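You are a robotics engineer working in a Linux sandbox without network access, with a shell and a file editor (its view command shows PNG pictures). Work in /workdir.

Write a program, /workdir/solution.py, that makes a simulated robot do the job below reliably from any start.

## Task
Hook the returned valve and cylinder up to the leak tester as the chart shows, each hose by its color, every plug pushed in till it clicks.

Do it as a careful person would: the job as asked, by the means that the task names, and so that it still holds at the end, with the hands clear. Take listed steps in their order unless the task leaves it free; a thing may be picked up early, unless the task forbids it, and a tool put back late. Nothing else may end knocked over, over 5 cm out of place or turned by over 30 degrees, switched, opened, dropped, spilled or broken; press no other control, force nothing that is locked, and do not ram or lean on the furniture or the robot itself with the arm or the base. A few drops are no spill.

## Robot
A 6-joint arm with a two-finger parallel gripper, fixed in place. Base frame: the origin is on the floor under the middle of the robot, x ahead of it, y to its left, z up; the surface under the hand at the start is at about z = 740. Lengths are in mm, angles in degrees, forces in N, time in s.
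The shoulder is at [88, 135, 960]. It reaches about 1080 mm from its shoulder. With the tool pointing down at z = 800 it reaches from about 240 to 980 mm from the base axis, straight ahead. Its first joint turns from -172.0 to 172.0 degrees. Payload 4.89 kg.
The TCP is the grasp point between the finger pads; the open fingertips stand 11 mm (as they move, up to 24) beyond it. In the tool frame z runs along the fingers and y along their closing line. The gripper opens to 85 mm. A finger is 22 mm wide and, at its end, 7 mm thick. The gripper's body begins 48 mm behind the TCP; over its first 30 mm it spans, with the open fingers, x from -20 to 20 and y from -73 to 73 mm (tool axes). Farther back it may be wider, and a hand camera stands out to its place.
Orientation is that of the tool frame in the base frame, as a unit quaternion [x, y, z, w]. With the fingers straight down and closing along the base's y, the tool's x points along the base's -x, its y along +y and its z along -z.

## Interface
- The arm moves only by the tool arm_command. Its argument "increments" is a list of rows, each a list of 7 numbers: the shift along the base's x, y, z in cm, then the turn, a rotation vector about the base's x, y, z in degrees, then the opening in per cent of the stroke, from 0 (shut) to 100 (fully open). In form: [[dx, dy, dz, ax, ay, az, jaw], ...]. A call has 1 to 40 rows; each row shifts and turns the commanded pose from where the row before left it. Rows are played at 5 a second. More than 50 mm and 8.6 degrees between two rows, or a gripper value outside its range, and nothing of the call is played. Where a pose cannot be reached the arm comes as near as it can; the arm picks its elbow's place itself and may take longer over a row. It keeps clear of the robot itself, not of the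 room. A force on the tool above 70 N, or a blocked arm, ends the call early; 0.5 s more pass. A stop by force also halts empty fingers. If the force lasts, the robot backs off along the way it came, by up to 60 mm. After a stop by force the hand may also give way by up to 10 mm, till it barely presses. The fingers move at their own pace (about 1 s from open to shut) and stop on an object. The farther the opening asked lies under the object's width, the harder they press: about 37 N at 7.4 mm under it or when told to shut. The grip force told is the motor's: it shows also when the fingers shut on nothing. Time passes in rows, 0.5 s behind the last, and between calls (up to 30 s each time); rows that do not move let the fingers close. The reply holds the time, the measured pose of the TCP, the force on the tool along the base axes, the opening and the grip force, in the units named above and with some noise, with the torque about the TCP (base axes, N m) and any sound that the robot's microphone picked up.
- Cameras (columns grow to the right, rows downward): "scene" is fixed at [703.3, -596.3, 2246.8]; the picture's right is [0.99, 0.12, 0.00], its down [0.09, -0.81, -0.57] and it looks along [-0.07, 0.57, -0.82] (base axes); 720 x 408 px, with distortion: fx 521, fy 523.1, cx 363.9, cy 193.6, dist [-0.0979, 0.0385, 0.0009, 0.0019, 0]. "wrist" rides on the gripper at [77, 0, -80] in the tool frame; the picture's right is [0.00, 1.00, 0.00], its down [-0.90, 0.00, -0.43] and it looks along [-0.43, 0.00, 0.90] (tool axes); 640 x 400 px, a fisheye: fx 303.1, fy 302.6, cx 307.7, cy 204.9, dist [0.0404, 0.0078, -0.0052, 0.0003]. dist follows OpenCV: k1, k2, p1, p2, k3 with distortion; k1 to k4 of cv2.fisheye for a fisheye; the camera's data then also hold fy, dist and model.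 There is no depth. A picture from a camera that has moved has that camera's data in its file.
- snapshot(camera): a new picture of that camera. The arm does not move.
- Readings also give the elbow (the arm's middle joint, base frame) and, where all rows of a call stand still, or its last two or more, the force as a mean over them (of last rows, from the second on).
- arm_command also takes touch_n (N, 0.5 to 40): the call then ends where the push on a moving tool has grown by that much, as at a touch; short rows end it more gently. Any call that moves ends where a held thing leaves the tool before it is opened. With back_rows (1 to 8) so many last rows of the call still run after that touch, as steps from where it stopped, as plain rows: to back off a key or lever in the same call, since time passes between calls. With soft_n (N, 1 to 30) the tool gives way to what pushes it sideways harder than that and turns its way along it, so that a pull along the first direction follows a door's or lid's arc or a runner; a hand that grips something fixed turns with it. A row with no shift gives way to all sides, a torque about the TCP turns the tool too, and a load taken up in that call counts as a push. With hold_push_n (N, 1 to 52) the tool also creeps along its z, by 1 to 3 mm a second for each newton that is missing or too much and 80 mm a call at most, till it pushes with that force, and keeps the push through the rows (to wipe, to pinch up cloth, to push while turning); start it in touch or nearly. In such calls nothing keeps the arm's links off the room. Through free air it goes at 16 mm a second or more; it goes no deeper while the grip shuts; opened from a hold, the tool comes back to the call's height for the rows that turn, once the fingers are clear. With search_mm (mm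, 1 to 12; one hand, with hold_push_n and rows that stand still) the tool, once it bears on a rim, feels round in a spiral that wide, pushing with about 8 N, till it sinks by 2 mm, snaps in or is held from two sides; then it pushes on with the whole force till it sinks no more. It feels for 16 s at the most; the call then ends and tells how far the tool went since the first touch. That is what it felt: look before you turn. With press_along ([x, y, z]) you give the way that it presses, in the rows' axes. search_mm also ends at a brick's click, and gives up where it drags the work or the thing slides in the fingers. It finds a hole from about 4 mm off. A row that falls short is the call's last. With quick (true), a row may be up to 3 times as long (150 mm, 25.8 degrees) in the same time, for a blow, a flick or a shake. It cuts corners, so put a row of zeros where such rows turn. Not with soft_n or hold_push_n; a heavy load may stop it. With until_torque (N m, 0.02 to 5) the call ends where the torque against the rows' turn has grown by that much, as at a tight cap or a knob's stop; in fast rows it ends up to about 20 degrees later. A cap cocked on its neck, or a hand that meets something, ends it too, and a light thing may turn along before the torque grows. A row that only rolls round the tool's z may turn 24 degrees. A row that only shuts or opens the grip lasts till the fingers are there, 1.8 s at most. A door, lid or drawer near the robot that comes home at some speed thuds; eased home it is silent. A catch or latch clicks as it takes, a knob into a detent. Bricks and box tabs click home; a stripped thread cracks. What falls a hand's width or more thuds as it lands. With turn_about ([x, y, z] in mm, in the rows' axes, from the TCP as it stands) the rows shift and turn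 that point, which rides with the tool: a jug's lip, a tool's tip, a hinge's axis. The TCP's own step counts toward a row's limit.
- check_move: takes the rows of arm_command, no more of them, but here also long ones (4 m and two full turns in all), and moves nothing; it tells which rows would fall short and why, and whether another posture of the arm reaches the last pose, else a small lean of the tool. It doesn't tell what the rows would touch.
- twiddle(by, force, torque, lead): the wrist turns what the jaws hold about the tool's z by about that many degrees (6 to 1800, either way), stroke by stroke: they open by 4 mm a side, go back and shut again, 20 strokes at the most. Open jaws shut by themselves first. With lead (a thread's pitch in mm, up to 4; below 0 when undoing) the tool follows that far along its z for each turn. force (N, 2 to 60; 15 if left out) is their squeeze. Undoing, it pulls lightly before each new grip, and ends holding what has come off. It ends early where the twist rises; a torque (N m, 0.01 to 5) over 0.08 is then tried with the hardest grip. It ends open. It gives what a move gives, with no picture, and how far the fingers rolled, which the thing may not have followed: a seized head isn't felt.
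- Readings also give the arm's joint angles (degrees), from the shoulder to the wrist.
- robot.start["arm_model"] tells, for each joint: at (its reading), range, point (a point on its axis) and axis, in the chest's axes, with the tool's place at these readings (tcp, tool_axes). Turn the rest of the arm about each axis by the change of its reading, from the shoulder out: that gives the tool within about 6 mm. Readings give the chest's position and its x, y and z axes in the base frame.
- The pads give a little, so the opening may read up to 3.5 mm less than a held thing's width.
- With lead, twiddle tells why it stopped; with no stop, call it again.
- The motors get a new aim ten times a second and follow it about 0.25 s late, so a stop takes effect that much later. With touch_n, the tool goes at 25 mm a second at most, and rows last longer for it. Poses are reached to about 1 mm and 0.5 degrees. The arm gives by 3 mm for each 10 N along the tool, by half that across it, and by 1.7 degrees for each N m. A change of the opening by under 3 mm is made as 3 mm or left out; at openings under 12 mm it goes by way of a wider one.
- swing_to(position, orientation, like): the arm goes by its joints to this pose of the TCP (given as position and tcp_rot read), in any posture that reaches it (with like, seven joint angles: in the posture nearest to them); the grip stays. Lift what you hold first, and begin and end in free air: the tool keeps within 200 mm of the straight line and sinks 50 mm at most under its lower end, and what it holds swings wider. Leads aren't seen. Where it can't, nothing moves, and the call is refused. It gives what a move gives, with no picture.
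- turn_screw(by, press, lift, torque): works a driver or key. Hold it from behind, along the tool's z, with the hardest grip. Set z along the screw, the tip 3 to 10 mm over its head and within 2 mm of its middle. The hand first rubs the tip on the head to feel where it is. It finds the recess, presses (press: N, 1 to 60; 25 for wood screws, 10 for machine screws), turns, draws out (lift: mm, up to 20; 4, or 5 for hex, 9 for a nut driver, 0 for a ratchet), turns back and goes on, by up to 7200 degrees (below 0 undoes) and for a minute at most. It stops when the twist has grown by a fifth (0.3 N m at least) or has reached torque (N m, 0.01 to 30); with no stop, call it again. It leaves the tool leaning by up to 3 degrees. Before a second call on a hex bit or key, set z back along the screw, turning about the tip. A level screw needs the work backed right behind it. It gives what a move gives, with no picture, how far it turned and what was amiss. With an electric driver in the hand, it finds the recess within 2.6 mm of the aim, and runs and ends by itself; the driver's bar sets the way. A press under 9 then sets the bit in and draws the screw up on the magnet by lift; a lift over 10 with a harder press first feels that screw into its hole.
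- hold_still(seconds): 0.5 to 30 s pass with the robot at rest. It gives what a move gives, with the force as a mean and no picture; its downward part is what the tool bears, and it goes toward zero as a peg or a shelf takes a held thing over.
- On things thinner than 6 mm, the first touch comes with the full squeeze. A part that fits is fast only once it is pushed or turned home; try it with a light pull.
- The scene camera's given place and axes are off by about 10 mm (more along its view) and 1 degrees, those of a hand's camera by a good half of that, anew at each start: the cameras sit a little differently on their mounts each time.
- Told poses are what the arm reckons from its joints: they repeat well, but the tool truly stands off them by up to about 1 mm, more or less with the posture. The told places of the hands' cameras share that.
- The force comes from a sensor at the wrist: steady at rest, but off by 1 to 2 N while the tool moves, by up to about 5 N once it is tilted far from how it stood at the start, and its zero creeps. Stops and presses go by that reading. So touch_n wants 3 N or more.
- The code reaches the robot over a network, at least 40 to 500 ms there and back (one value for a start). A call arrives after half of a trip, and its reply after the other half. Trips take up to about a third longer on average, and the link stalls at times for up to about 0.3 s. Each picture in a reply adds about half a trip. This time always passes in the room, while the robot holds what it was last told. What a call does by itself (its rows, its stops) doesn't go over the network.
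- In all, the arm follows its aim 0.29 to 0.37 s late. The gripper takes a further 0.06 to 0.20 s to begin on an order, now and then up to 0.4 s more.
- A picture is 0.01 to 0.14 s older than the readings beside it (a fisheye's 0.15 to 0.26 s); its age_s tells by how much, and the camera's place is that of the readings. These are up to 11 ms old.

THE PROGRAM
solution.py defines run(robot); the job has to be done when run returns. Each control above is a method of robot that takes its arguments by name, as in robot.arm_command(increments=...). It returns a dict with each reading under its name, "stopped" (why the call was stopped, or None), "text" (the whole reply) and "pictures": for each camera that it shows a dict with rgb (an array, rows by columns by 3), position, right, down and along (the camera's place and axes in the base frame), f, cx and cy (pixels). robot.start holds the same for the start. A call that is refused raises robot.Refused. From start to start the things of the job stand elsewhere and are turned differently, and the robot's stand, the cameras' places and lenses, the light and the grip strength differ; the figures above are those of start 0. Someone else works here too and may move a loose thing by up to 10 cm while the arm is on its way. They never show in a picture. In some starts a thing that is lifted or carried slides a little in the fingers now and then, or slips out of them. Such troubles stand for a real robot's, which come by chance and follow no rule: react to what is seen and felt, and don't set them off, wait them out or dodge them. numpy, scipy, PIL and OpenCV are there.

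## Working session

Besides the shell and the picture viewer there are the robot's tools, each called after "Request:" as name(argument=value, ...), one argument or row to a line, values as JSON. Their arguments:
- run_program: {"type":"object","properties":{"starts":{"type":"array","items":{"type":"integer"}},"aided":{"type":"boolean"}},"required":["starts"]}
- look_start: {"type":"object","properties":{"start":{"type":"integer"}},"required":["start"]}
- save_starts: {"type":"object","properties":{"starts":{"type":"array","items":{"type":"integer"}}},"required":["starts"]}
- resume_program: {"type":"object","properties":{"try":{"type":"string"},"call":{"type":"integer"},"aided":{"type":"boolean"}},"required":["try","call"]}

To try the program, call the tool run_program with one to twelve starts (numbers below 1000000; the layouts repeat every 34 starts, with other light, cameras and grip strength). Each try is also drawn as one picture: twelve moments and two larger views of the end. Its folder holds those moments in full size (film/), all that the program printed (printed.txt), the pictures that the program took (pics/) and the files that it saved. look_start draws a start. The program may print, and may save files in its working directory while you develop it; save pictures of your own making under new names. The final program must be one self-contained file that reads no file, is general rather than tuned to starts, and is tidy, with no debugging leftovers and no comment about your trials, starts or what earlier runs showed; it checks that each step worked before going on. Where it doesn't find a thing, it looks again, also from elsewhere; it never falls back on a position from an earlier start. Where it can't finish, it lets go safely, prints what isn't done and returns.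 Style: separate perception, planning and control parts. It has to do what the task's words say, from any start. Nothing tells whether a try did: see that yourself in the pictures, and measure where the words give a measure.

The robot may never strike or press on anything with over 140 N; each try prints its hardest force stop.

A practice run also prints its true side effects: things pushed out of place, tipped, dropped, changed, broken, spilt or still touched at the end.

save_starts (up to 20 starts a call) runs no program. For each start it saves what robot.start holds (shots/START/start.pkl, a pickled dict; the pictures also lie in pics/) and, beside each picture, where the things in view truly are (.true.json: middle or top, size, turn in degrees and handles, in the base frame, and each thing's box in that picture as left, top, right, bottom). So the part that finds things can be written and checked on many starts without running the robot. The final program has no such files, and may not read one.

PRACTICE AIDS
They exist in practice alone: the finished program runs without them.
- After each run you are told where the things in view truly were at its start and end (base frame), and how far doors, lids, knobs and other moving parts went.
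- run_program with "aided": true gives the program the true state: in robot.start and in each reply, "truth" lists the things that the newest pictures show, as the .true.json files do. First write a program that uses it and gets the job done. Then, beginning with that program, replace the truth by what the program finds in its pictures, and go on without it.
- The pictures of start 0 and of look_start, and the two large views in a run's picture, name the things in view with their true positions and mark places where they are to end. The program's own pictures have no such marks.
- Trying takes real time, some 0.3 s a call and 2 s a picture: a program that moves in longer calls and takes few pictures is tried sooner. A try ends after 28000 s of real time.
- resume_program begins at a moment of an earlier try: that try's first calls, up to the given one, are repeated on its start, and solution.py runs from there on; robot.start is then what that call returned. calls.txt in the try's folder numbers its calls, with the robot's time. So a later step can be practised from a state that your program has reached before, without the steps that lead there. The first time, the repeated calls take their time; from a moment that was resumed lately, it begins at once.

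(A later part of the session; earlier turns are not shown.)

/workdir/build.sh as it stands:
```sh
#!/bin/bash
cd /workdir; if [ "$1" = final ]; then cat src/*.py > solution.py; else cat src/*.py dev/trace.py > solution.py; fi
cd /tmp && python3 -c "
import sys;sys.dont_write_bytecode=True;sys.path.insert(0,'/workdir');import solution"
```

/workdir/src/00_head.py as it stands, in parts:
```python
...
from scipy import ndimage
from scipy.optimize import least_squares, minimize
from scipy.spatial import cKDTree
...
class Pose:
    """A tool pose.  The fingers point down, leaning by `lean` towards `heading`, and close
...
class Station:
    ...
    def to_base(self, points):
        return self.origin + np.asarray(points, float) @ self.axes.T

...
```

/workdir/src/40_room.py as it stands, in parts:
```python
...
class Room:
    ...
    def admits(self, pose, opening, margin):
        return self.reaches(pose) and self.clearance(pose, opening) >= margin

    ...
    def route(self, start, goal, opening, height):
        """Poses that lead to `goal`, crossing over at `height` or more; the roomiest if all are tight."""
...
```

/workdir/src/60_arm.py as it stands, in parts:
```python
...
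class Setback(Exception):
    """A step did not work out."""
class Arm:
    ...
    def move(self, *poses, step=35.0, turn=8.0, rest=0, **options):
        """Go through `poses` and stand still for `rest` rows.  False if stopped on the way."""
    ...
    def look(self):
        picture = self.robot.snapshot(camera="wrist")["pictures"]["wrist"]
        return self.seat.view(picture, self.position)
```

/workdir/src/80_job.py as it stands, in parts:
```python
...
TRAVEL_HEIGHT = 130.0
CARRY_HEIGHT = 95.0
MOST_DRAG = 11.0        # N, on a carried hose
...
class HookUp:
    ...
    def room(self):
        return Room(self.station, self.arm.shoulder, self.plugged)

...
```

```bash
cd /workdir && cat src/60_arm.py src/70_survey.py src/80_job.py
```

```text
# ======================================================================================
# Control: the arm
# ======================================================================================

class Setback(Exception):
    """A step did not work out."""


class Arm:
    """Moves the tool through poses and keeps the latest readings."""

    STROKE = 85.0

    def __init__(self, robot):
        self.robot = robot
        self.opening = self.STROKE
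        self.sounds = []
        self._read(robot.start)
        self.aim = Pose.of(self.position, self.axes, 0.0)
        self.shoulder = np.add(robot.start["chest position"], robot.start["arm_model"]["point"][0])
        picture = robot.start["pictures"]["wrist"]
        self.seat = CameraSeat((picture["position"] - self.position) @ self.axes,
                               self.axes.T @ View.told_axes(picture))

    def _read(self, reply):
        self.position = np.array(reply["position"], float)
        self.axes = Rotation.from_quat(reply["tcp_rot"]).as_matrix()
        self.joints = np.array(reply["joint angles"], float)
        self.force = np.array(reply.get("mean force", reply["wrist_force"]), float)
        self.width = reply["grip_width"]
        self.stopped = reply["stopped"]
        if reply.get("heard"):
            self.sounds.append(str(reply["heard"]))

    def move(self, *poses, step=35.0, turn=8.0, rest=0, **options):
        """Go through `poses` and stand still for `rest` rows.  False if stopped on the way."""
        path = [self.aim]
        for pose in poses:
            start = path[-1]
            count = start.steps_to(pose, step, turn)
            path += [start.towards(pose, (i + 1) / count) for i in range(count)]
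        path += [path[-1]] * rest
        jaw = 100.0 * self.opening / self.STROKE
        for first in range(0, len(path) - 1, 40):
            part = path[first:first + 41]
            rows = [[*((b.position - a.position) / 10).tolist(),
                     *Rotation.from_matrix(b.axes @ a.axes.T).as_rotvec(degrees=True).tolist(), jaw]
                    for a, b in zip(part, part[1:])]
            self._read(self.robot.arm_command(increments=rows, **options))
            self.aim = part[-1]
            if self.stopped:
                self.aim = Pose.of(self.position, self.axes, self.aim.heading)
                return False
        return True

    def settle(self, pose, **options):
        """Go to a pose in free air and take out what the arm falls short by."""
        for _ in range(3):
            if not self.move(pose, rest=3, **options):
                return False
            self.aim = Pose.of(self.position, self.axes, pose.heading)
            if self.aim.steps_to(pose, 0.35, 0.4) <= 1:
                break
        return True

    def set_opening(self, opening):
        if opening != self.opening:
            self.opening = opening
            self.move(rest=1)

    def look(self):
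        picture = self.robot.snapshot(camera="wrist")["pictures"]["wrist"]
        return self.seat.view(picture, self.position)



# ======================================================================================
# Control: finding the station
# ======================================================================================

# Tool poses for measuring the ports: x, y, z in the station frame, turn from its heading, lean, roll.
PORT_VIEWS = (
    (-170, 30, 200, 0, 15, 0), (-130, 310, 150, -25, 10, -15), (-110, 240, 110, 0, 32, 0),
    (-130, 190, 150, 30, 10, 20), (-120, 40, 140, -35, 5, -20), (-100, 0, 100, 0, 32, 0),
    (-120, -60, 140, 35, 5, 20), (-120, -190, 140, -30, 10, -20), (-100, -250, 110, 0, 32, 0),
    (-130, -290, 150, 25, 10, 15),
)


def measure_station(arm, station):
    """Refine a rough station, and the camera's seat, from close views.  None if they disagree."""
    sightings, seat, miss = [], arm.seat, None
    for x, y, z, turn, lean, roll in PORT_VIEWS:
        arm.move(Pose(station.to_base([x, y, z]), station.heading + turn, lean, roll), rest=3)
        picture = arm.look().picture
        found = find_ports(seat.view(picture, arm.position), station, 28 if miss is None else 12)
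        sightings.append((picture, arm.position, found))
        if sum(len(ports) for *_, ports in sightings) < 3:
            return None
        seat, station, miss = fit_station(seat, station, sightings)
        if miss > 2.0:
            return None
    if sum(len(ports) for *_, ports in sightings) < 14:
        return None
    arm.seat = seat
    return station


def locate_station(arm, pictures):
    """Look round the bench until the row of ports is found and measured."""
    guess = guess_work_heading(pictures) or 0.0
    for radius, turn in product((520, 430, 600), (0, 25, -25, 50, -50, 80, -80)):
        heading = guess + turn
        lookout = Pose(radius * direction(heading) + (BENCH_Z + 340) * UP, heading, 25.0)
        arm.move(replace(arm.aim, position=np.append(arm.aim.position[:2], lookout.position[2])), lookout, rest=3)
        rough = find_station_roughly(arm.look())
        station = rough and measure_station(arm, rough)
        if station:
            return station
    return None


# ======================================================================================
# Control: the job
# ======================================================================================

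# Places for an overview in the station frame; the first two are always used.
OVERVIEWS = ((-120, 150), (-120, -150), (-110, 0), (-280, -150), (-280, 150), (-110, 360), (-110, -360))
TRAVEL_HEIGHT = 130.0
CARRY_HEIGHT = 95.0
MOST_DRAG = 11.0        # N, on a carried hose
STIFFNESS = 3.5         # N/mm, of the arm with a plug in a port
MOST_PUSH = 34.0
TEST_PULL = 6.0
MOST_ERRANDS = 32


class HookUp:
    """Takes the plugs to their ports one by one, checking each step."""

    def __init__(self, arm, station):
        self.arm, self.station = arm, station
        self.plugged = set()
        self.setbacks, self.drawn_out = [], []
        self.overview = Scene()
        self.hold = None

    @property
    def room(self):
        return Room(self.station, self.arm.shoulder, self.plugged)

    @property
    def open_ports(self):
        ports = {colour: [port for port in pair if port not in self.plugged] for colour, pair in CHART.items()}
        return {colour: names for colour, names in ports.items() if names}

    def go(self, goal, rest=3):
        """Travel to a pose; with a plug or hose in the fingers, low and minding its drag."""
        arm = self.arm
        if self.hold:
            arrived = arm.move(*self.room.route(arm.aim, goal, 17.0, CARRY_HEIGHT),
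                               step=15.0, turn=6.0, rest=rest, touch_n=MOST_DRAG)
        else:
            arrived = arm.move(*self.room.route(arm.aim, goal, arm.opening, TRAVEL_HEIGHT), rest=rest)
        if not arrived:
            raise Setback("the hand was held up on its way")

    # ---- Looking ----------------------------------------------------------------------

    def look_at(self, target, x, y, height):
        """A view of a point from the given place in the station frame, or None if there is no room."""
        station = self.station
        lean = np.degrees(np.arctan2(station.to_local(target)[0] - x, height)) - 16.0
        for extra in (0, 40, 80):
            turned = Pose(np.zeros(3), station.heading, float(np.clip(lean, -28, 25)))
            pose = turned.shifted(station.to_base([x, y, height + extra]) - turned.axes @ self.arm.seat.offset)
            if self.room.admits(pose, self.arm.opening, 12.0):
                self.go(pose)
                return self.arm.look()
        return None

    def survey(self):
        """Look over the bench until the loose plugs are found."""
        station, wanted = self.station, self.open_ports
        self.overview, guesses, found = Scene(), [], []
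        for x, y in OVERVIEWS:
            view = self.look_at(station.to_base([x + 5.0, y, 0.0]), x - 60.0, y, 330.0)
            if view is None:
                continue
            self.overview.views.append(view)
            guesses += guess_loose_plugs(view, station, wanted, self.plugged)
            if len(self.overview.views) > 1:
                found = self.overview.plugs(guesses, station.origin[2])
                sure = [s.plug.colour for s in found if s.likeness > 0.62]
                if all(sure.count(colour) >= len(ports) for colour, ports in wanted.items()):
                    break
        return found

    def inspect(self, plug):
        """Three close views of a plug and its surroundings, and the plug as they show it."""
        target = plug.point(-35.0)
        x, y, _ = self.station.to_local(target)
        places = ((min(x - 50, -130), y - 75), (min(x + 60, -60), y), (min(x - 50, -130), y + 75))
        scene = Scene(filter(None, (self.look_at(target, *place, 250.0) for place in places)))
        grid = plane_grid(plug.centre, *np.eye(3)[:2], 40, 40, 2.0)
        guesses = [guess for view in scene.views for guess in find_plugs(view, plug.colour, grid)
                   if not is_plugged(guess[0], view, self.station, self.plugged)]
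        found = [s for s in scene.plugs(guesses + [(plug, 1.0)], self.station.origin[2]) if s.likeness > 0.6]
        if not found:
            raise Setback("no plug is where it was seen")
        return scene, min(found, key=lambda s: np.linalg.norm(s.plug.centre - plug.centre) - 60 * s.likeness).plug

    def check_hold(self):
        """Measure how the plug sits between the fingers."""
        arm = self.arm
        if not 15.0 < arm.width < 19.5:
            raise Setback(f"the plug has slipped; the fingers are {arm.width:.1f} mm apart")
        plug, colours = fit_held_plug(arm.look(), self.hold.plug(arm.position, arm.axes))
        if colours < 0.4:
            raise Setback("no plug is seen between the fingers")
        self.hold = Hold.of(plug, arm.position, arm.axes)

    def verify(self):
        """Look at the ports and strike off those whose plug is out."""
        station = self.station
        for y in (260.0, 60.0, -60.0, -250.0):
            ports = [port for port in self.plugged if abs(PORT_Y[port] - y) <= 60]
            view = ports and self.look_at(station.to_base([-20.0, y, 0.0]), -140.0, y, 220.0)
            if not view:
                continue
            empty = find_ports(view, station, 5)
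            for port in ports:
                latched = latched_plug(station, port)
                plug, likeness = fit_plug([view], latched, IN_PORT)
                if port in empty or likeness[0] < 0.3 or np.linalg.norm(plug.centre - latched.centre) > 4.0:
                    print(f"The plug at {port} is not home.")
                    self.plugged.remove(port)

    # ---- Picking up and laying down ---------------------------------------------------

    def pick(self, scene, plug, port, grasp):
        """Look once more from just above the plug, then grip its sleeve and lift it."""
        arm, bench = self.arm, self.station.origin[2]
        arm.set_opening(grasp.opening)
        self.go(grasp.above(50.0))
        plug, likeness = fit_plug(scene.views + [arm.look()], plug, ANYWHERE)
        if likeness[-1] < 0.5:
            raise Setback("the plug has moved")
        if plug.centre[2] < bench + SLEEVE_RADIUS + 1.5 and abs(plug.pitch) < 4:
            plug = replace(plug, centre=np.append(plug.centre[:2], bench + SLEEVE_RADIUS), pitch=0.0)
        grasp, earlier = plan_grasp(self.room, scene, plug, port), grasp
        if grasp is None:
            raise Setback("there is no room for the fingers at the plug")
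        arm.set_opening(grasp.opening)
        if earlier.pose.steps_to(grasp.pose, 10, 20) > 1:
            self.go(grasp.above(50.0))
        self.grip(grasp, plug, 15.0, 19.5)
        if not arm.move(grasp.above(40.0), step=5.0, touch_n=MOST_DRAG):
            raise Setback("the plug is caught")

    def tug(self, scene, plug, port):
        """Draw a plug that cannot be gripped to a free spot by its hose."""
        arm = self.arm
        grasp, trailing = plan_tug(self.room, scene, plug)
        if grasp is None:
            raise Setback("there is no room for the fingers at the plug or its hose")
        arm.set_opening(grasp.opening)
        self.go(grasp.above(50.0), rest=0)
        self.grip(grasp, trailing, 2.0, 10.0)
        drawn = (grasp.above(8.0).shifted(-length * trailing.axes[:, 0]) for length in (70, 45, 20))
        goal = next((pose for pose in drawn if self.room.admits(pose, 17.0, 4.0)), grasp.above(8.0))
        if not arm.move(goal, step=5.0, touch_n=7.0):
            self.hold = None
            raise Setback("the hose does not come along")
        self.lay_down(port, avoid=[plug.centre])

    def grip(self, grasp, plug, thinnest, thickest):
        arm = self.arm
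        arm.settle(grasp.above(35.0))
        if not arm.move(grasp.pose, step=4.0, rest=2, touch_n=5.0):
            short = arm.position[2] - grasp.pose.position[2]
            arm.move(arm.aim.shifted(1.2 * UP), rest=1)
            if short > 2.0:
                raise Setback(f"a finger met something {short:.0f} mm early")
        hold = Hold.of(plug, arm.position, arm.axes)
        arm.set_opening(0.0)
        arm.move(rest=2)
        if not thinnest < arm.width < thickest:
            raise Setback(f"the fingers shut to {arm.width:.1f} mm")
        self.hold = replace(hold, centre=hold.centre * [1, 0, 1])

    def lay_down(self, port, distance=140.0, avoid=()):
        """Lay the held plug on the bench about `distance` before its port, to be gripped anew."""
        wish = self.station.to_base([-distance, PORT_Y[port], SLEEVE_RADIUS + 1.0])
        pose = plan_lay_down(self.room, self.hold, self.overview, wish, avoid)
        if pose:
            self.go(pose.shifted(30.0 * UP), rest=0)
        self.set_down()

    def set_down(self):
        """Lower what is held until it nearly lies on the bench, and let go."""
        arm = self.arm
        height = self.station.to_local(self.hold.plug(arm.aim.position, arm.aim.axes).centre)[2] - SLEEVE_RADIUS - 1.0
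        lowered = (arm.aim.shifted(-share * height * UP) for share in (1.0, 0.7, 0.4))
        arm.move(next((pose for pose in lowered if self.room.clearance(pose, RELEASE_OPENING) > 3.0), arm.aim),
                 step=4.0, rest=1, touch_n=5.0)
        self.let_go()

    def let_go(self):
        """Open the fingers a little and draw them back."""
        arm = self.arm
        arm.set_opening(arm.opening or max(RELEASE_OPENING, round(arm.width) + 6.0))
        self.hold = None
        exits = (arm.aim.shifted(25.0 * (UP - arm.aim.axes[:, 2])), arm.aim.shifted(45.0 * UP))
        arm.move(max(exits, key=lambda pose: min(self.room.clearance(pose, arm.opening), 8.0)), step=10.0, rest=1)

    # ---- Plugging in ------------------------------------------------------------------

    def port_pose(self, port, depth):
        pose = insertion_pose(self.room, self.hold, port, depth)
        if pose is None:
            raise Setback("the plug sits askew in the fingers")
        return pose

    def depth(self, port):
        """How far the held nipple is in the port, if it has not slid in the fingers."""
        tip = self.hold.plug(self.arm.position, self.arm.axes).point(NIPPLE_END)
        return (tip - self.station.port(port)) @ self.station.axes[:, 0]

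    def plug_in(self, port):
        arm, axes = self.arm, self.station.axes
        self.go(self.port_pose(port, -50.0))
        for aside in ((0, 0), (0, 0), (0, -2), (0, 2), (2, 0), (-2, 0)):
            self.check_hold()
            near = self.port_pose(port, -6.0).shifted(axes[:, 1:] @ aside)
            if not (arm.move(self.port_pose(port, -30.0), near, step=5.0, touch_n=MOST_DRAG) and arm.settle(near)):
                raise Setback(f"the hand was held up before {port}")
            rest_force = arm.force
            if self.enter(port, rest_force) and self.push_home(port, rest_force):
                self.plugged.add(port)
                return self.let_go()
            arm.move(arm.aim.shifted(-20.0 * axes[:, 0]), arm.aim.shifted(-45.0 * axes[:, 0]), step=5.0, rest=3)
        raise Setback(f"the plug does not go into {port}")

    def advance(self, distance, rest_force):
        """Move into the port, yielding to what pushes sideways.  Returns the push in N."""
        arm, axes = self.arm, self.station.axes
        sideways = (arm.force - rest_force) @ axes[:, 1:]
        sideways = np.clip(0.4 * sideways * (np.abs(sideways) > 0.8) / STIFFNESS, -0.8, 0.8)
        arm.move(arm.aim.shifted(axes @ [distance, *sideways]), step=2.0, rest=3)
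        return -(arm.force - rest_force) @ axes[:, 0]

    def enter(self, port, rest_force):
        """Feed the nipple into the port's mouth.  False if it bears on the rim instead."""
        push = self.advance(7.0, rest_force)
        for _ in range(10):
            if self.depth(port) > 4.0 + max(push - 7.0, 0.0) / 2:
                return True
            if push > 9.5:
                break
            push = self.advance(np.clip((10.5 - push) / STIFFNESS, 0.7, 2.0), rest_force)
        return False

    def push_home(self, port, rest_force):
        """Push until the plug clicks, then try it with a light pull.  True if it is fast."""
        arm = self.arm
        heard, push = len(arm.sounds), 0.0
        for _ in range(12):
            push = self.advance(2.0, rest_force)
            if "snap" in arm.sounds[heard:] or push > MOST_PUSH:
                break
        clicked, deepest = "snap" in arm.sounds[heard:], self.depth(port)
        wanted = TEST_PULL if clicked else 1.5 * TEST_PULL
        for _ in range(8):
            push = self.advance(-np.clip((push + wanted) / STIFFNESS, 1.0, 4.0), rest_force)
            if push < -wanted or self.depth(port) < deepest - 3.0:
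                break
        fast = push < -wanted and self.depth(port) > deepest - 3.0
        self.advance(-push / STIFFNESS, rest_force)
        return fast

    # ---- The whole job ----------------------------------------------------------------

    def do_errand(self, errand):
        scene, plug = self.inspect(errand.plug)
        grasp = plan_grasp(self.room, scene, plug, None if errand.draw_out else errand.port)
        if grasp is None or sum(plug.coincides(other, 15.0) for other in self.setbacks) % 2:
            return self.tug(scene, plug, errand.port)
        self.pick(scene, plug, None if errand.draw_out else errand.port, grasp)
        if errand.draw_out:
            self.drawn_out.append(plug.colour)
            self.lay_down(errand.port, distance=max(220.0, 110.0 - self.station.to_local(plug.centre)[0]))
        elif insertion_pose(self.room, self.hold, errand.port, 0.0):
            self.plug_in(errand.port)
        else:
            self.lay_down(errand.port)

    def recover(self, port):
        """After a setback, leave the hand empty and clear."""
        arm = self.arm
        if not self.hold or arm.width < 3.0:
            return self.let_go()
        try:
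            if arm.stopped:
                return self.set_down()
            self.lay_down(port)
        except Setback:
            self.set_down()

    def step(self):
        """Do the easiest errand.  False if there is none."""
        sightings = self.survey()
        errands = plan_errands(self.room, self.overview, sightings, self.open_ports, self.setbacks, self.drawn_out)
        if not errands:
            return False
        try:
            self.do_errand(errands[0])
        except Setback as setback:
            print(f"{errands[0].plug.colour} to {errands[0].port}: {setback}")
            self.setbacks.append(errands[0].plug)
            self.recover(errands[0].port)
        return True

    def work(self):
        for _ in range(MOST_ERRANDS):
            self.arm.sounds.clear()
            busy = self.step()
            if not self.open_ports or "pop" in self.arm.sounds:
                self.verify()
            if not busy or not self.open_ports:
                break
        self.go(Pose(self.station.to_base([-220.0, 0.0, 280.0]), self.station.heading))


def run(robot):
    arm = Arm(robot)
    station = locate_station(arm, robot.start["pictures"])
    if station is None:
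        print("Not done: the tester, valve and cylinder were not found; no hose is connected.")
        return
    job = HookUp(arm, station)
    arm.set_opening(34.0)
    job.work()
    for colour, ports in job.open_ports.items():
        print(f"Not done: the {colour} hose is not in {' and '.join(ports)}.")
    if not job.open_ports:
        print("All four hoses are connected.")
```

```bash
cd /workdir && cat dev/trace.py tools/brief.py tools/ends.py tools/show.py tools/load.py; ls runs
```

```text
# ---- dev harness
import pickle as _pk, time as _tm
exec(open('/workdir/tools/truth.py').read())
_LOG=open('log.txt','w'); _S={'truth':None,'n':0,'pics':[],'clock':0,'job':None}
def _w(*a): print(f"[{_S['n']} t{_S['clock']:.0f}]",*a,file=_LOG,flush=True)
def _fmt(x):
    j=_S['job']
    if isinstance(x,Plug):
        s=f"{x.colour}{j.station.to_local(x.centre).round(1).tolist()} h{wrap(x.heading-j.station.heading):.0f} p{x.pitch:.1f}"
        T=[t for t in truth_plugs(_S['truth']) if t[0]==x.colour]
        if T:
            t=min(T,key=lambda t:np.linalg.norm(t[1]-x.centre)); s+=f" err{((x.centre-t[1])@x.axes).round(1).tolist()} tilt{t[3]}"
        return s
    if isinstance(x,Sighting): return _fmt(x.plug)+f" L{x.likeness:.2f}"
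    if isinstance(x,Errand): return f"<{_fmt(x.plug)} L0 ->{x.port}{'out'*x.draw_out} c{x.cost:.1f}>"
    if isinstance(x,Pose): return f"P{j.station.to_local(x.position).round(1).tolist()} h{x.heading-j.station.heading:.0f} l{x.lean:.0f} r{x.roll:.0f}"
    if isinstance(x,Grasp): return f"G({_fmt(x.pose)} o{x.opening} c{x.cost:.1f})"
    if isinstance(x,Scene): return ''
    if isinstance(x,np.ndarray): return str(x.round(1).tolist())
    if isinstance(x,(list,tuple)): return '; '.join(_fmt(y) for y in x)
    if isinstance(x,float): return f"{x:.2f}"
    return str(x)
def _wrapm(name,post=None,quiet=False):
    f=getattr(HookUp,name)
    def g(self,*a,**k):
        _S['job']=self
        if not quiet: _w(name,_fmt(a))
        try: r=f(self,*a,**k)
        except Setback as e:
            _w('  !!',name,e); raise
        if post: _w('  ',name,'=>',post(self,r,a))
        return r
    setattr(HookUp,name,g)
_wrapm('survey',lambda s,r,a:f"{len(s.overview.views)} views, "+' '.join(f"{x.plug.colour[0]}{s.station.to_local(x.plug.centre)[:2].round().astype(int).tolist()}h{wrap(x.plug.heading-s.station.heading):.0f}L{x.likeness:.2f}" for x in r),True)
_wrapm('inspect',lambda s,r,a:_fmt(r[1]),True)
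_wrapm('check_hold',lambda s,r,a:f"{_fmt(s.hold.plug(s.arm.position,s.arm.axes))} hold{_fmt(s.hold.centre)} lean{s.hold.level_lean:.1f} w{s.arm.width} gf{_S['gf']} L{_S['L']:.2f}",True)
_adv=HookUp.advance
def _advance(s,d,rf):
    r=_adv(s,d,rf); f=(s.arm.force-rf)@s.station.axes
    _S.setdefault('adv',[]).append(f"{s.station.to_local(s.hold.plug(s.arm.position,s.arm.axes).point(NIPPLE_END))[0]:.1f}:{r:.0f}"+(f"({f[1]:.0f},{f[2]:.0f})" if max(abs(f[1:]))>2.5 else ""))
    _S['tcpx']=max(_S.get('tcpx',-99),s.station.to_local(s.arm.position+s.arm.axes@[-11,0,24])[0])
    return r
HookUp.advance=_advance
_w0=_w
def _w(*a):
    if _S.get('adv'): x=_S.pop('adv'); _w0('    adv',' '.join(x),'finger x',round(_S.pop('tcpx',0),1))
    _w0(*a)
for _n in ('do_errand','grip','lay_down','recover','tug','push_collar','regrip','verify','sweep'):
    if hasattr(HookUp,_n): _wrapm(_n)
_fh=fit_held_plug
def fit_held_plug(v,g):
    r=_fh(v,g); _S['L']=r[1]; return r
_fp=fit_plug
def fit_plug(v,g,f):
    r=_fp(v,g,f)
    if f is IN_PORT: _w('   inport',_fmt(r[0]),_fmt(r[1]))
    return r
class _R:
    def __init__(s,r): s.r=r; s.start=r.start; s.Refused=r.Refused
    def arm_command(s,**k):
        r=s.r.arm_command(**k); _S['n']+=1; _S['clock']=r['clock']
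        _S['gf']=r['gripper_force']
        if r.get('heard')=='snap' and not r['stopped']: _S.setdefault('adv',[]).append('SNAP')
        elif r['stopped'] or r.get('heard'): _w('    call:',r['stopped'] and r['stopped'][:50],r.get('heard'),r['wrist_force'])
        return r
    def snapshot(s,**k):
        r=s.r.snapshot(**k); _S['n']+=1; _S['truth']=r.get('truth'); return r
_lk=Arm.look
def _look(self):
    import sys
    v=_lk(self); f=sys._getframe(1)
    while f.f_code.co_name in ('look_at','<genexpr>','__init__'): f=f.f_back
    tag=f.f_code.co_name
    p=dict(v.picture); p['rgb']=cv2.imencode('.png',p['rgb'])[1]
    _S['pics'].append(dict(n=_S['n'],tag=tag,picture=p,position=v.position,axes=v.axes,tcp=self.position,R=self.axes,truth=_S['truth'],width=self.width))
    return v
Arm.look=_look
_ls=locate_station
def locate_station(arm,p):
    st=_ls(arm,p); _S['st']=st and (st.origin,st.heading); _w('station',st and st.origin.round(1),st and round(st.heading,2),arm.seat.correction.round(1)); return st
_run=run
def run(robot):
    t=_tm.process_time()
    try: _run(_R(robot))
    finally:
        _w('cpu',round(_tm.process_time()-t)); _pk.dump(dict(pics=_S['pics'],st=_S.get('st')),open('log.pkl','wb'))
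import sys,re,glob
for a in sys.argv[2:]:
  for d in sorted(glob.glob('/workdir/runs/'+a)):
    print('==',d.split('/')[-1]);n=0;last=None
    for l in open(d+'/log.txt'):
        l=l.rstrip()
        if 'survey' in l:
            n+=1
            if n>int(sys.argv[1]):break
            P={m[0]+m[1]:m for m in re.findall(r'(\w)(\[-?\d+, -?\d+\])h(-?\d+)L([\d.]+)',l)}
            pos=lambda k:eval(k[1:])
            new=[k for k in P if last is None or not any(j[0]==k[0] and abs(pos(j)[0]-pos(k)[0])+abs(pos(j)[1]-pos(k)[1])<10 for j in last)]
            print('   now',' '.join(f"{k.replace(' ','')}h{P[k][2]}"+(f"L{P[k][3]}" if float(P[k][3])<.72 else '') for k in new));last=P
        elif 'do_errand <' in l:
            m=re.search(r'\[(\d+) .*<(\w)\w+\[(.*?), (.*?), (.*?)\] h(-?\d+).*->(\w+) c([\d.]+)',l);print(f"{m[1]} {m[2]}[{float(m[3]):.0f},{float(m[4]):.0f}]h{m[6]}->{m[7]} c{m[8]}",end='')
        elif '!!' in l: 
            if 'do_errand' in l: print(' !!',l.split('do_errand')[1][:45],end='')
        elif 'call:' in l: print(' <'+('stop' if 'stopped' in l else '')+' '+l.split(' [')[-2].split()[-1]+'>',end='')
        elif re.search(r'\] (tug|lay_down|regrip|push_collar|sweep|verify)',l): print(' '+l.split()[2],end='')
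        elif 'SNAP' in l: print(' SNAP',end='')
    print()
import sys,cv2,glob
sys.path.insert(0,'/workdir/tools');from mont import mont
ds=[d for a in sys.argv[1:] for d in sorted(glob.glob('/workdir/runs/'+a))]
cv2.imwrite('/workdir/v/a.png',mont([cv2.imread(d+'/film.png')[600:,640:] for d in ds],3,0.8,[d.split('/')[-1] for d in ds]))
# usage: show.py run:n1,n2 run:n3 ...   (wrist pictures by call number, nearest at or after)
import sys,pickle,cv2
sys.path.insert(0,'/workdir/tools');from mont import mont
ims=[];lab=[]
for a in sys.argv[1:]:
    d,ns=a.split(':');P=pickle.load(open(f'/workdir/runs/{d}/log.pkl','rb'))['pics']
    for n in ns.split(','):
        lo,hi=(map(int,n.split('-')) if '-' in n else (int(n),None))
        sel=[p for p in P if lo<=p['n']<=hi] if hi else [next(p for p in P if p['n']>=lo)]
        for p in sel: ims.append(cv2.imdecode(p['picture']['rgb'],1)[...,::-1].copy());lab.append(f"{d} {p['n']} {p['tag']}")
cv2.imwrite('/workdir/v/a.png',mont(ims,3,0.8,lab))
import glob,pickle,sys
src=''.join(open(f).read() for f in sorted(glob.glob('/workdir/src/*.py')))
exec(compile(src,'src','exec'))
sys.path.insert(0,'/workdir/tools');from mont import mont
def survey_logs():
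    for d in sorted(glob.glob('/workdir/runs/01[01]_*')):
        L=pickle.load(open(d+'/log.pkl','rb'));st=Station(*L['st']);c=L['seat'][1].copy()
        seat=CameraSeat(*L['seat'][0],c)
        if 'start26' not in d:
            sight=[(e['picture'],e['tcp'],find_ports(seat.view(e['picture'],e['tcp']),st,12)) for e in L['log'] if e['tag']=='port']
            yield d,L,st,seat,sight
exec(open('/workdir/tools/truth.py').read())
002_start1
004_start2
005_start2
006_start2
007_start2
008_start2
009_start2
010_start0
010_start19
010_start24
011_start1
011_start11
011_start12
011_start18
011_start20
011_start21
011_start23
011_start26
011_start29
011_start32
011_start33
011_start7
012_start2
013_start0
013_start1
013_start19
013_start2
013_start24
013_start26
```

```bash
cd /workdir && python3 - <<'E'
import re
p='src/80_job.py';s=open(p).read()
s=s.replace('''            if self.room.admits(pose, self.arm.opening, 12.0):
                self.go(pose)
                return self.arm.look()
        return None
''','''            if self.room.admits(pose, self.arm.opening, 12.0):
                return self.arm.look() if self.travel(pose) else None
        return None
''')
s=s.replace('''    def go(self, goal, rest=3):
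        """Travel to a pose; with a plug or hose in the fingers, low and minding its drag."""
        arm = self.arm
        if self.hold:
            arrived = arm.move(*self.room.route(arm.aim, goal, 17.0, CARRY_HEIGHT),
                               step=15.0, turn=6.0, rest=rest, touch_n=MOST_DRAG)
        else:
            arrived = arm.move(*self.room.route(arm.aim, goal, arm.opening, TRAVEL_HEIGHT), rest=rest)
        if not arrived:
            raise Setback("the hand was held up on its way")
''','''    def travel(self, goal, rest=3):
        """Travel to a pose; with a plug or hose in the fingers, low and minding its drag."""
        arm = self.arm
        if self.hold:
            return arm.move(*self.room.route(arm.aim, goal, 17.0, CARRY_HEIGHT),
                            step=15.0, turn=6.0, rest=rest, touch_n=MOST_DRAG)
        return arm.move(*self.room.route(arm.aim, goal, arm.opening, TRAVEL_HEIGHT), rest=rest)

    def go(self, goal, rest=3):
        if not self.travel(goal, rest):
            raise Setback("the hand was held up on its way")
''')
s=s.replace("        self.go(Pose(self.station.to_base([-220.0, 0.0, 280.0]), self.station.heading))","        self.travel(Pose(self.station.to_base([-220.0, 0.0, 280.0]), self.station.heading))")
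open(p,'w').write(s)
p='src/00_head.py';s=open(p).read()
s=s.replace("import least_squares, minimize","import least_squares")
open(p,'w').write(s)
E
grep -n minimize src/*.py; ./build.sh
```

```text
(no output)
```

Request:
run_program(
  starts=[2,1,0],
  aided=true,
)

```text
start 2: the program crashed; ended at 68 s after 35 calls; force stops 0; side effects: none; picture: runs/014_start2/film.png
truly, at the start (base frame, mm): blue air hose middle [444.0, 322.0, 744.0]; blue hose plug middle [549.0, 224.0, 748.0], turned 73.0 degrees; blue hose plug middle [578.0, 268.0, 748.0], turned -146.0 degrees; green air hose middle [505.0, 461.0, 744.0]; green hose plug middle [596.0, 350.0, 748.0], turned -166.0 degrees; green hose plug middle [630.0, 390.0, 748.0], turned -174.0 degrees; red air hose middle [876.0, 87.0, 744.0]; red hose plug middle [807.0, 213.0, 748.0], turned 167.0 degrees; red hose plug middle [856.0, 229.0, 748.0], turned 37.0 degrees; yellow air hose middle [723.0, 44.0, 744.0]; yellow hose plug middle [638.0, 160.0, 748.0], turned 172.0 degrees; yellow hose plug middle [685.0, 183.0, 748.0], turned 155.0 degrees
truly, at the end (base frame, mm): blue air hose middle [444.0, 322.0, 744.0]; blue hose plug middle [549.0, 224.0, 748.0], turned 73.0 degrees; blue hose plug middle [578.0, 268.0, 748.0], turned -146.0 degrees; green air hose middle [505.0, 461.0, 744.0]; green hose plug middle [596.0, 350.0, 748.0], turned -166.0 degrees; green hose plug middle [630.0, 390.0, 748.0], turned -174.0 degrees; red air hose middle [876.0, 87.0, 744.0]; red hose plug middle [807.0, 213.0, 748.0], turned 167.0 degrees; red hose plug middle [856.0, 229.0, 748.0], turned 37.0 degrees; yellow air hose middle [723.0, 44.0, 744.0]; yellow hose plug middle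 [638.0, 160.0, 748.0], turned 172.0 degrees; yellow hose plug middle [685.0, 183.0, 748.0], turned 155.0 degrees; hook-up chart middle [910.0, 539.0, 873.0], turned -45.0 degrees
Traceback (most recent call last):
  File "solution.py", line 1427, in run
    try: _run(_R(robot))
         ~~~~^^^^^^^^^^^
  File "solution.py", line 1337, in run
    job.work()
    ~~~~~~~~^^
  File "solution.py", line 1321, in work
    busy = self.step()
  File "solution.py", line 1311, in step
    self.do_errand(errands[0])
    ~~~~~~~~~~~~~~^^^^^^^^^^^^
  File "solution.py", line 1370, in g
    if not quiet: _w(name,_fmt(a))
                          ~~~~^^^
  File "solution.py", line 1363, in _fmt
    if isinstance(x,(list,tuple)): return '; '.join(_fmt(y) for y in x)
                                          ~~~~~~~~~^^^^^^^^^^^^^^^^^^^^
  File "solution.py", line 1363, in <genexpr>
    if isinstance(x,(list,tuple)): return '; '.join(_fmt(y) for y in x)
                                                    ~~~~^^^
  File "solution.py", line 1358, in _fmt
    if isinstance(x,Errand): return f"<{_fmt(x.plug)} L0 ->{x.port}{'out'*x.draw_out} c{x.cost:.1f}>"
                                                                    ~~~~~^~~~~~~~~~~
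TypeError: can't multiply sequence by non-int of type 'numpy.bool'

start 1: the program crashed; ended at 51 s after 27 calls; force stops 0; side effects: none; picture: runs/014_start1/film.png
truly, at the start (base frame, mm): blue air hose middle [438.0, 327.0, 744.0]; blue hose plug middle [549.0, 235.0, 748.0], turned 77.0 degrees; blue hose plug middle [575.0, 280.0, 748.0], turned -142.0 degrees; green air hose middle [529.0, 447.0, 744.0]; green hose plug middle [645.0, 363.0, 748.0], turned -151.0 degrees; green hose plug middle [668.0, 410.0, 748.0], turned -159.0 degrees; red air hose middle [874.0, 220.0, 744.0]; red hose plug middle [753.0, 290.0, 748.0], turned -147.0 degrees; red hose plug middle [781.0, 333.0, 748.0], turned 70.0 degrees; yellow air hose middle [649.0, 25.0, 744.0]; yellow hose plug middle [605.0, 162.0, 748.0], turned 153.0 degrees; yellow hose plug middle [657.0, 168.0, 748.0], turned 137.0 degrees
truly, at the end (base frame, mm): blue air hose middle [438.0, 327.0, 744.0]; blue hose plug middle [549.0, 235.0, 748.0], turned 77.0 degrees; blue hose plug middle [575.0, 280.0, 748.0], turned -142.0 degrees; green air hose middle [529.0, 447.0, 744.0]; green hose plug middle [645.0, 363.0, 748.0], turned -151.0 degrees; green hose plug middle [668.0, 410.0, 748.0], turned -159.0 degrees; red air hose middle [874.0, 220.0, 744.0]; red hose plug middle [753.0, 290.0, 748.0], turned -147.0 degrees; red hose plug middle [781.0, 333.0, 748.0], turned 70.0 degrees; yellow air hose middle [649.0, 25.0, 744.0]; yellow hose plug middle [605.0, 162.0, 748.0], turned 153.0 degrees; yellow hose plug middle [657.0, 168.0, 748.0], turned 137.0 degrees; hook-up chart middle [982.0, 391.0, 873.0], turned -45.0 degrees
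Traceback (most recent call last):
  File "solution.py", line 1427, in run
    try: _run(_R(robot))
         ~~~~^^^^^^^^^^^
  File "solution.py", line 1337, in run
    job.work()
    ~~~~~~~~^^
  File "solution.py", line 1321, in work
    busy = self.step()
  File "solution.py", line 1311, in step
    self.do_errand(errands[0])
    ~~~~~~~~~~~~~~^^^^^^^^^^^^
  File "solution.py", line 1370, in g
    if not quiet: _w(name,_fmt(a))
                          ~~~~^^^
  File "solution.py", line 1363, in _fmt
    if isinstance(x,(list,tuple)): return '; '.join(_fmt(y) for y in x)
                                          ~~~~~~~~~^^^^^^^^^^^^^^^^^^^^
  File "solution.py", line 1363, in <genexpr>
    if isinstance(x,(list,tuple)): return '; '.join(_fmt(y) for y in x)
                                                    ~~~~^^^
  File "solution.py", line 1358, in _fmt
    if isinstance(x,Errand): return f"<{_fmt(x.plug)} L0 ->{x.port}{'out'*x.draw_out} c{x.cost:.1f}>"
                                                                    ~~~~~^~~~~~~~~~~
TypeError: can't multiply sequence by non-int of type 'numpy.bool'

start 0: the program crashed; ended at 49 s after 27 calls; force stops 0; side effects: none; picture: runs/014_start0/film.png
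truly, at the start (base frame, mm): blue air hose middle [446.0, 559.0, 744.0]; blue hose plug middle [455.0, 415.0, 748.0], turned 30.0 degrees; blue hose plug middle [506.0, 428.0, 748.0], turned 171.0 degrees; green air hose middle [596.0, 493.0, 744.0]; green hose plug middle [667.0, 368.0, 748.0], turned -176.0 degrees; green hose plug middle [707.0, 402.0, 748.0], turned 176.0 degrees; red air hose middle [885.0, 329.0, 802.0]; red hose plug middle [763.0, 323.0, 749.0], turned 124.0 degrees; red hose plug middle [778.0, 374.0, 748.0], turned -128.0 degrees; yellow air hose middle [830.0, 210.0, 744.0]; yellow hose plug middle [686.0, 216.0, 748.0], turned -137.0 degrees; yellow hose plug middle [698.0, 267.0, 748.0], turned -154.0 degrees
truly, at the end (base frame, mm): blue air hose middle [446.0, 559.0, 744.0]; blue hose plug middle [455.0, 415.0, 748.0], turned 30.0 degrees; blue hose plug middle [506.0, 428.0, 748.0], turned 171.0 degrees; green air hose middle [596.0, 493.0, 744.0]; green hose plug middle [667.0, 368.0, 748.0], turned -176.0 degrees; green hose plug middle [707.0, 402.0, 748.0], turned 176.0 degrees; red air hose middle [885.0, 329.0, 802.0]; red hose plug middle [763.0, 323.0, 749.0], turned 124.0 degrees; red hose plug middle [778.0, 374.0, 748.0], turned -128.0 degrees; yellow air hose middle [830.0, 210.0, 744.0]; yellow hose plug middle [686.0, 216.0, 748.0], turned -137.0 degrees; yellow hose plug middle [698.0, 267.0, 748.0], turned -154.0 degrees; hook-up chart middle [911.0, 533.0, 873.0], turned -48.0 degrees
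Traceback (most recent call last):
  File "solution.py", line 1427, in run
    try: _run(_R(robot))
         ~~~~^^^^^^^^^^^
  File "solution.py", line 1337, in run
    job.work()
    ~~~~~~~~^^
  File "solution.py", line 1321, in work
    busy = self.step()
  File "solution.py", line 1311, in step
    self.do_errand(errands[0])
    ~~~~~~~~~~~~~~^^^^^^^^^^^^
  File "solution.py", line 1370, in g
    if not quiet: _w(name,_fmt(a))
                          ~~~~^^^
  File "solution.py", line 1363, in _fmt
    if isinstance(x,(list,tuple)): return '; '.join(_fmt(y) for y in x)
                                          ~~~~~~~~~^^^^^^^^^^^^^^^^^^^^
  File "solution.py", line 1363, in <genexpr>
    if isinstance(x,(list,tuple)): return '; '.join(_fmt(y) for y in x)
                                                    ~~~~^^^
  File "solution.py", line 1358, in _fmt
    if isinstance(x,Errand): return f"<{_fmt(x.plug)} L0 ->{x.port}{'out'*x.draw_out} c{x.cost:.1f}>"
                                                                    ~~~~~^~~~~~~~~~~
TypeError: can't multiply sequence by non-int of type 'numpy.bool'
```

```bash
cd /workdir && sed -i "s/{'out'\*x.draw_out}/{'out'*bool(x.draw_out)}/" dev/trace.py && cat runs/014_start*/log.txt && ./build.sh
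```

```text
[22 t38] station [745.6 463.2 740.6] 44.98 [ 4.2  6.3  2.9  0.   0.1 -0.3]
[27 t49]    survey => 2 views, y[-172, -105]h122L0.88 y[-216, -133]h123L0.87 r[-86, -111]h118L0.85 g[-123, -12]h-95L0.81 g[-71, -16]h-95L0.80 b[-195, 144]h-121L0.78 b[-239, 171]h-120L0.77 r[-39, -88]h119L0.75
[27 t49] cpu 4
[22 t40] station [781.  357.5 740.3] 45.0 [ 4.6  1.   6.2 -0.5 -0.2 -0.1]
[27 t51]    survey => 2 views, y[-221, -46]h53L0.90 y[-262, -14]h53L0.90 r[-68, -27]h102L0.86 g[-44, 117]h-72L0.82 g[-92, 100]h-72L0.82 b[-250, 77]h-73L0.81 b[-201, 91]h-75L0.80 r[-16, -18]h101L0.73
[27 t51] cpu 4
[30 t57] station [745.4 393.  739.3] 45.01 [-3.   1.   5.  -0.   0.3 -0.3]
[35 t68]    survey => 2 views, y[-192, -105]h71L0.88 y[-240, -88]h70L0.88 r[-38, -194]h63L0.83 r[-84, -170]h62L0.83 g[-85, 80]h-89L0.82 g[-136, 75]h-86L0.82 b[-258, 19]h-76L0.80 b[-207, 30]h-78L0.79
[35 t68] cpu 4
```

Request:
run_program(
  starts=[2,1,0],
  aided=true,
)

```text
start 2: the program ran to its end; ended at 848 s after 404 calls; force stops 0; side effects: none; picture: runs/015_start2/film.png
truly, at the start (base frame, mm): blue air hose middle [444.0, 322.0, 744.0]; blue hose plug middle [549.0, 224.0, 748.0], turned 73.0 degrees; blue hose plug middle [578.0, 268.0, 748.0], turned -146.0 degrees; green air hose middle [505.0, 461.0, 744.0]; green hose plug middle [596.0, 350.0, 748.0], turned -166.0 degrees; green hose plug middle [630.0, 390.0, 748.0], turned -174.0 degrees; red air hose middle [876.0, 87.0, 744.0]; red hose plug middle [807.0, 213.0, 748.0], turned 167.0 degrees; red hose plug middle [856.0, 229.0, 748.0], turned 37.0 degrees; yellow air hose middle [723.0, 44.0, 744.0]; yellow hose plug middle [638.0, 160.0, 748.0], turned 172.0 degrees; yellow hose plug middle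 [685.0, 183.0, 748.0], turned 155.0 degrees
truly, at the end (base frame, mm): blue air hose middle [533.0, 414.0, 772.0]; blue hose plug middle [717.0, 406.0, 790.0], turned -51.0 degrees; blue hose plug middle [526.0, 597.0, 790.0], turned -140.0 degrees; green air hose middle [531.0, 398.0, 765.0]; green hose plug middle [674.0, 449.0, 790.0], turned -47.0 degrees; green hose plug middle [582.0, 540.0, 790.0], turned -84.0 degrees; red air hose middle [777.0, 188.0, 770.0]; red hose plug middle [760.0, 363.0, 790.0], turned -42.0 degrees; red hose plug middle [872.0, 249.0, 790.0], turned 134.0 degrees; yellow air hose middle [785.0, 155.0, 767.0]; yellow hose plug middle [802.0, 321.0, 790.0], turned -46.0 degrees; yellow hose plug middle [957.0, 166.0, 790.0], turned 117.0 degrees
yellow to NOSE: the hand was held up on its way
All four hoses are connected.

start 1: the program ran to its end; ended at 929 s after 443 calls; force stops 0; side effects: none; picture: runs/015_start1/film.png
truly, at the start (base frame, mm): blue air hose middle [438.0, 327.0, 744.0]; blue hose plug middle [549.0, 235.0, 748.0], turned 77.0 degrees; blue hose plug middle [575.0, 280.0, 748.0], turned -142.0 degrees; green air hose middle [529.0, 447.0, 744.0]; green hose plug middle [645.0, 363.0, 748.0], turned -151.0 degrees; green hose plug middle [668.0, 410.0, 748.0], turned -159.0 degrees; red air hose middle [874.0, 220.0, 744.0]; red hose plug middle [753.0, 290.0, 748.0], turned -147.0 degrees; red hose plug middle [781.0, 333.0, 748.0], turned 70.0 degrees; yellow air hose middle [649.0, 25.0, 744.0]; yellow hose plug middle [605.0, 162.0, 748.0], turned 153.0 degrees; yellow hose plug middle [657.0, 168.0, 748.0], turned 137.0 degrees
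truly, at the end (base frame, mm): blue air hose middle [569.0, 377.0, 771.0]; blue hose plug middle [752.0, 370.0, 790.0], turned -89.0 degrees; blue hose plug middle [562.0, 561.0, 790.0], turned 138.0 degrees; green air hose middle [568.0, 361.0, 765.0]; green hose plug middle [710.0, 413.0, 790.0], turned -55.0 degrees; green hose plug middle [618.0, 504.0, 790.0], turned 134.0 degrees; red air hose middle [750.0, 181.0, 765.0]; red hose plug middle [795.0, 328.0, 790.0], turned -38.0 degrees; red hose plug middle [908.0, 215.0, 790.0], turned -42.0 degrees; yellow air hose middle [836.0, 129.0, 775.0]; yellow hose plug middle [837.0, 285.0, 790.0], turned 135.0 degrees; yellow hose plug middle [992.0, 130.0, 790.0], turned 146.0 degrees; hook-up chart middle [982.0, 391.0, 873.0], turned -45.0 degrees
All four hoses are connected.

start 0: the program ran to its end; ended at 991 s after 475 calls; force stops 0; side effects: none; picture: runs/015_start0/film.png
truly, at the start (base frame, mm): blue air hose middle [446.0, 559.0, 744.0]; blue hose plug middle [455.0, 415.0, 748.0], turned 30.0 degrees; blue hose plug middle [506.0, 428.0, 748.0], turned 171.0 degrees; green air hose middle [596.0, 493.0, 744.0]; green hose plug middle [667.0, 368.0, 748.0], turned -176.0 degrees; green hose plug middle [707.0, 402.0, 748.0], turned 176.0 degrees; red air hose middle [885.0, 329.0, 802.0]; red hose plug middle [763.0, 323.0, 749.0], turned 124.0 degrees; red hose plug middle [778.0, 374.0, 748.0], turned -128.0 degrees; yellow air hose middle [830.0, 210.0, 744.0]; yellow hose plug middle [686.0, 216.0, 748.0], turned -137.0 degrees; yellow hose plug middle [698.0, 267.0, 748.0], turned -154.0 degrees
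truly, at the end (base frame, mm): blue air hose middle [534.0, 485.0, 767.0]; blue hose plug middle [717.0, 477.0, 790.0], turned -23.0 degrees; blue hose plug middle [526.0, 667.0, 790.0], turned -48.0 degrees; green air hose middle [538.0, 463.0, 766.0]; green hose plug middle [674.0, 519.0, 790.0], turned -60.0 degrees; green hose plug middle [583.0, 611.0, 790.0], turned 139.0 degrees; red air hose middle [856.0, 349.0, 787.0]; red hose plug middle [759.0, 434.0, 790.0], turned 134.0 degrees; red hose plug middle [794.0, 397.0, 749.0], turned -120.0 degrees; yellow air hose middle [788.0, 222.0, 767.0]; yellow hose plug middle [802.0, 392.0, 790.0], turned -48.0 degrees; yellow hose plug middle [957.0, 236.0, 790.0], turned 117.0 degrees; hook-up chart middle [911.0, 533.0, 873.0], turned -48.0 degrees
red to A: the hand was held up on its way
red to A: the hand was held up on its way
blue to IN: the hand was held up before IN
Not done: the red hose is not in REAR.
```

```bash
cd /workdir && python3 tools/brief.py 40 '015_*' && python3 tools/ends.py '015_*'
```

```text
== 015_start0
   now y[-172,-105]h123 y[-216,-133]h123 r[-86,-112]h118 g[-123,-12]h-95 g[-71,-16]h-94 b[-195,144]h-121 b[-239,171]h-120 r[-39,-88]h119
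27 g[-71,-16]h-94->LEAK c25.3 SNAP   now g[-117,129]h-62 b[-190,189]h-74
68 g[-117,129]h-62->VENT c0.0 SNAP   now 
110 r[-86,-111]h118->Aout c28.6 lay_down <stop None> !!  the hand was held up on its way   now r[-118,-108]h16 y[-162,-104]h121
140 r[-118,-108]h16->Aout c24.7 lay_down <stop None> !!  the hand was held up on its way <stop None>   now y[-110,-97]h102 r[-86,-73]h-3
170 r[-86,-73]h-3->A c22.0 SNAP   now 
216 y[-107,-96]h103->NOSE c26.1 SNAP   now y[-197,-147]h76
263 y[-197,-148]h76->B c0.0 SNAP   now 
312 b[-190,189]h-74->SUPPLY c49.6 tug lay_down   now b[-149,277]h-33 b[-234,191]h-70L0.64
342 b[-149,277]h-33->SUPPLY c28.4 SNAP   now 
392 b[-234,191]h-71->IN c8.8 <stop None> !!  the hand was held up before IN <stop None>   now b[-57,33]h-45
425 b[-57,33]h-45->IN c1.3 SNAP   now 

== 015_start1
   now y[-222,-46]h53 y[-263,-14]h53 r[-68,-27]h102 r[-17,-17]h102 g[-92,99]h-72 g[-44,116]h-73 b[-250,77]h-73 b[-201,91]h-75
27 g[-44,116]h-73->LEAK c25.0 SNAP   now g[-89,106]h-41
67 g[-89,106]h-41->VENT c0.0 SNAP   now 
108 r[-68,-28]h102->Aout c28.3 lay_down   now r[-124,-36]h25 r[-187,41]h32
132 r[-124,-36]h25->REAR c21.0 SNAP   now r[-185,61]h68 y[-215,-50]h13
182 r[-185,61]h68->A c0.0 SNAP   now 
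232 b[-250,77]h-70->IN c32.2 SNAP   now b[-166,276]h51
283 b[-166,276]h51->SUPPLY c0.0 SNAP   now 
334 y[-216,-49]h13->B c50.3 tug lay_down <stop None>   now y[-119,-108]h-1 y[-191,17]h60 y[-265,-107]h-178L0.59
356 y[-119,-108]h-1->NOSE c26.7 SNAP   now y[-216,-49]h104
396 y[-216,-49]h104->B c18.0 SNAP verify
== 015_start2
   now y[-191,-105]h71 y[-240,-88]h70 r[-84,-170]h63 r[-38,-194]h62 g[-136,75]h-87 g[-85,80]h-88 b[-207,30]h-78 b[-257,19]h-76
31 r[-38,-194]h62->REAR c23.5 SNAP   now r[-63,-124]h33
70 r[-63,-124]h33->A c0.0 SNAP   now 
116 g[-84,80]h-86->LEAK c24.8 SNAP   now g[-128,86]h-55
162 g[-128,86]h-55->VENT c0.0 SNAP   now 
210 y[-192,-106]h71->NOSE c30.9 <stop None> !!  the hand was held up on its way <stop None>   now y[-135,-149]h49 y[-231,-84]h68
234 y[-135,-148]h49->NOSE c27.6 SNAP   now 
272 y[-230,-81]h84->B c0.0 SNAP   now 
314 b[-207,30]h-76->SUPPLY c32.5 SNAP   now b[-256,44]h-92
357 b[-256,44]h-92->IN c0.0 SNAP verify
```

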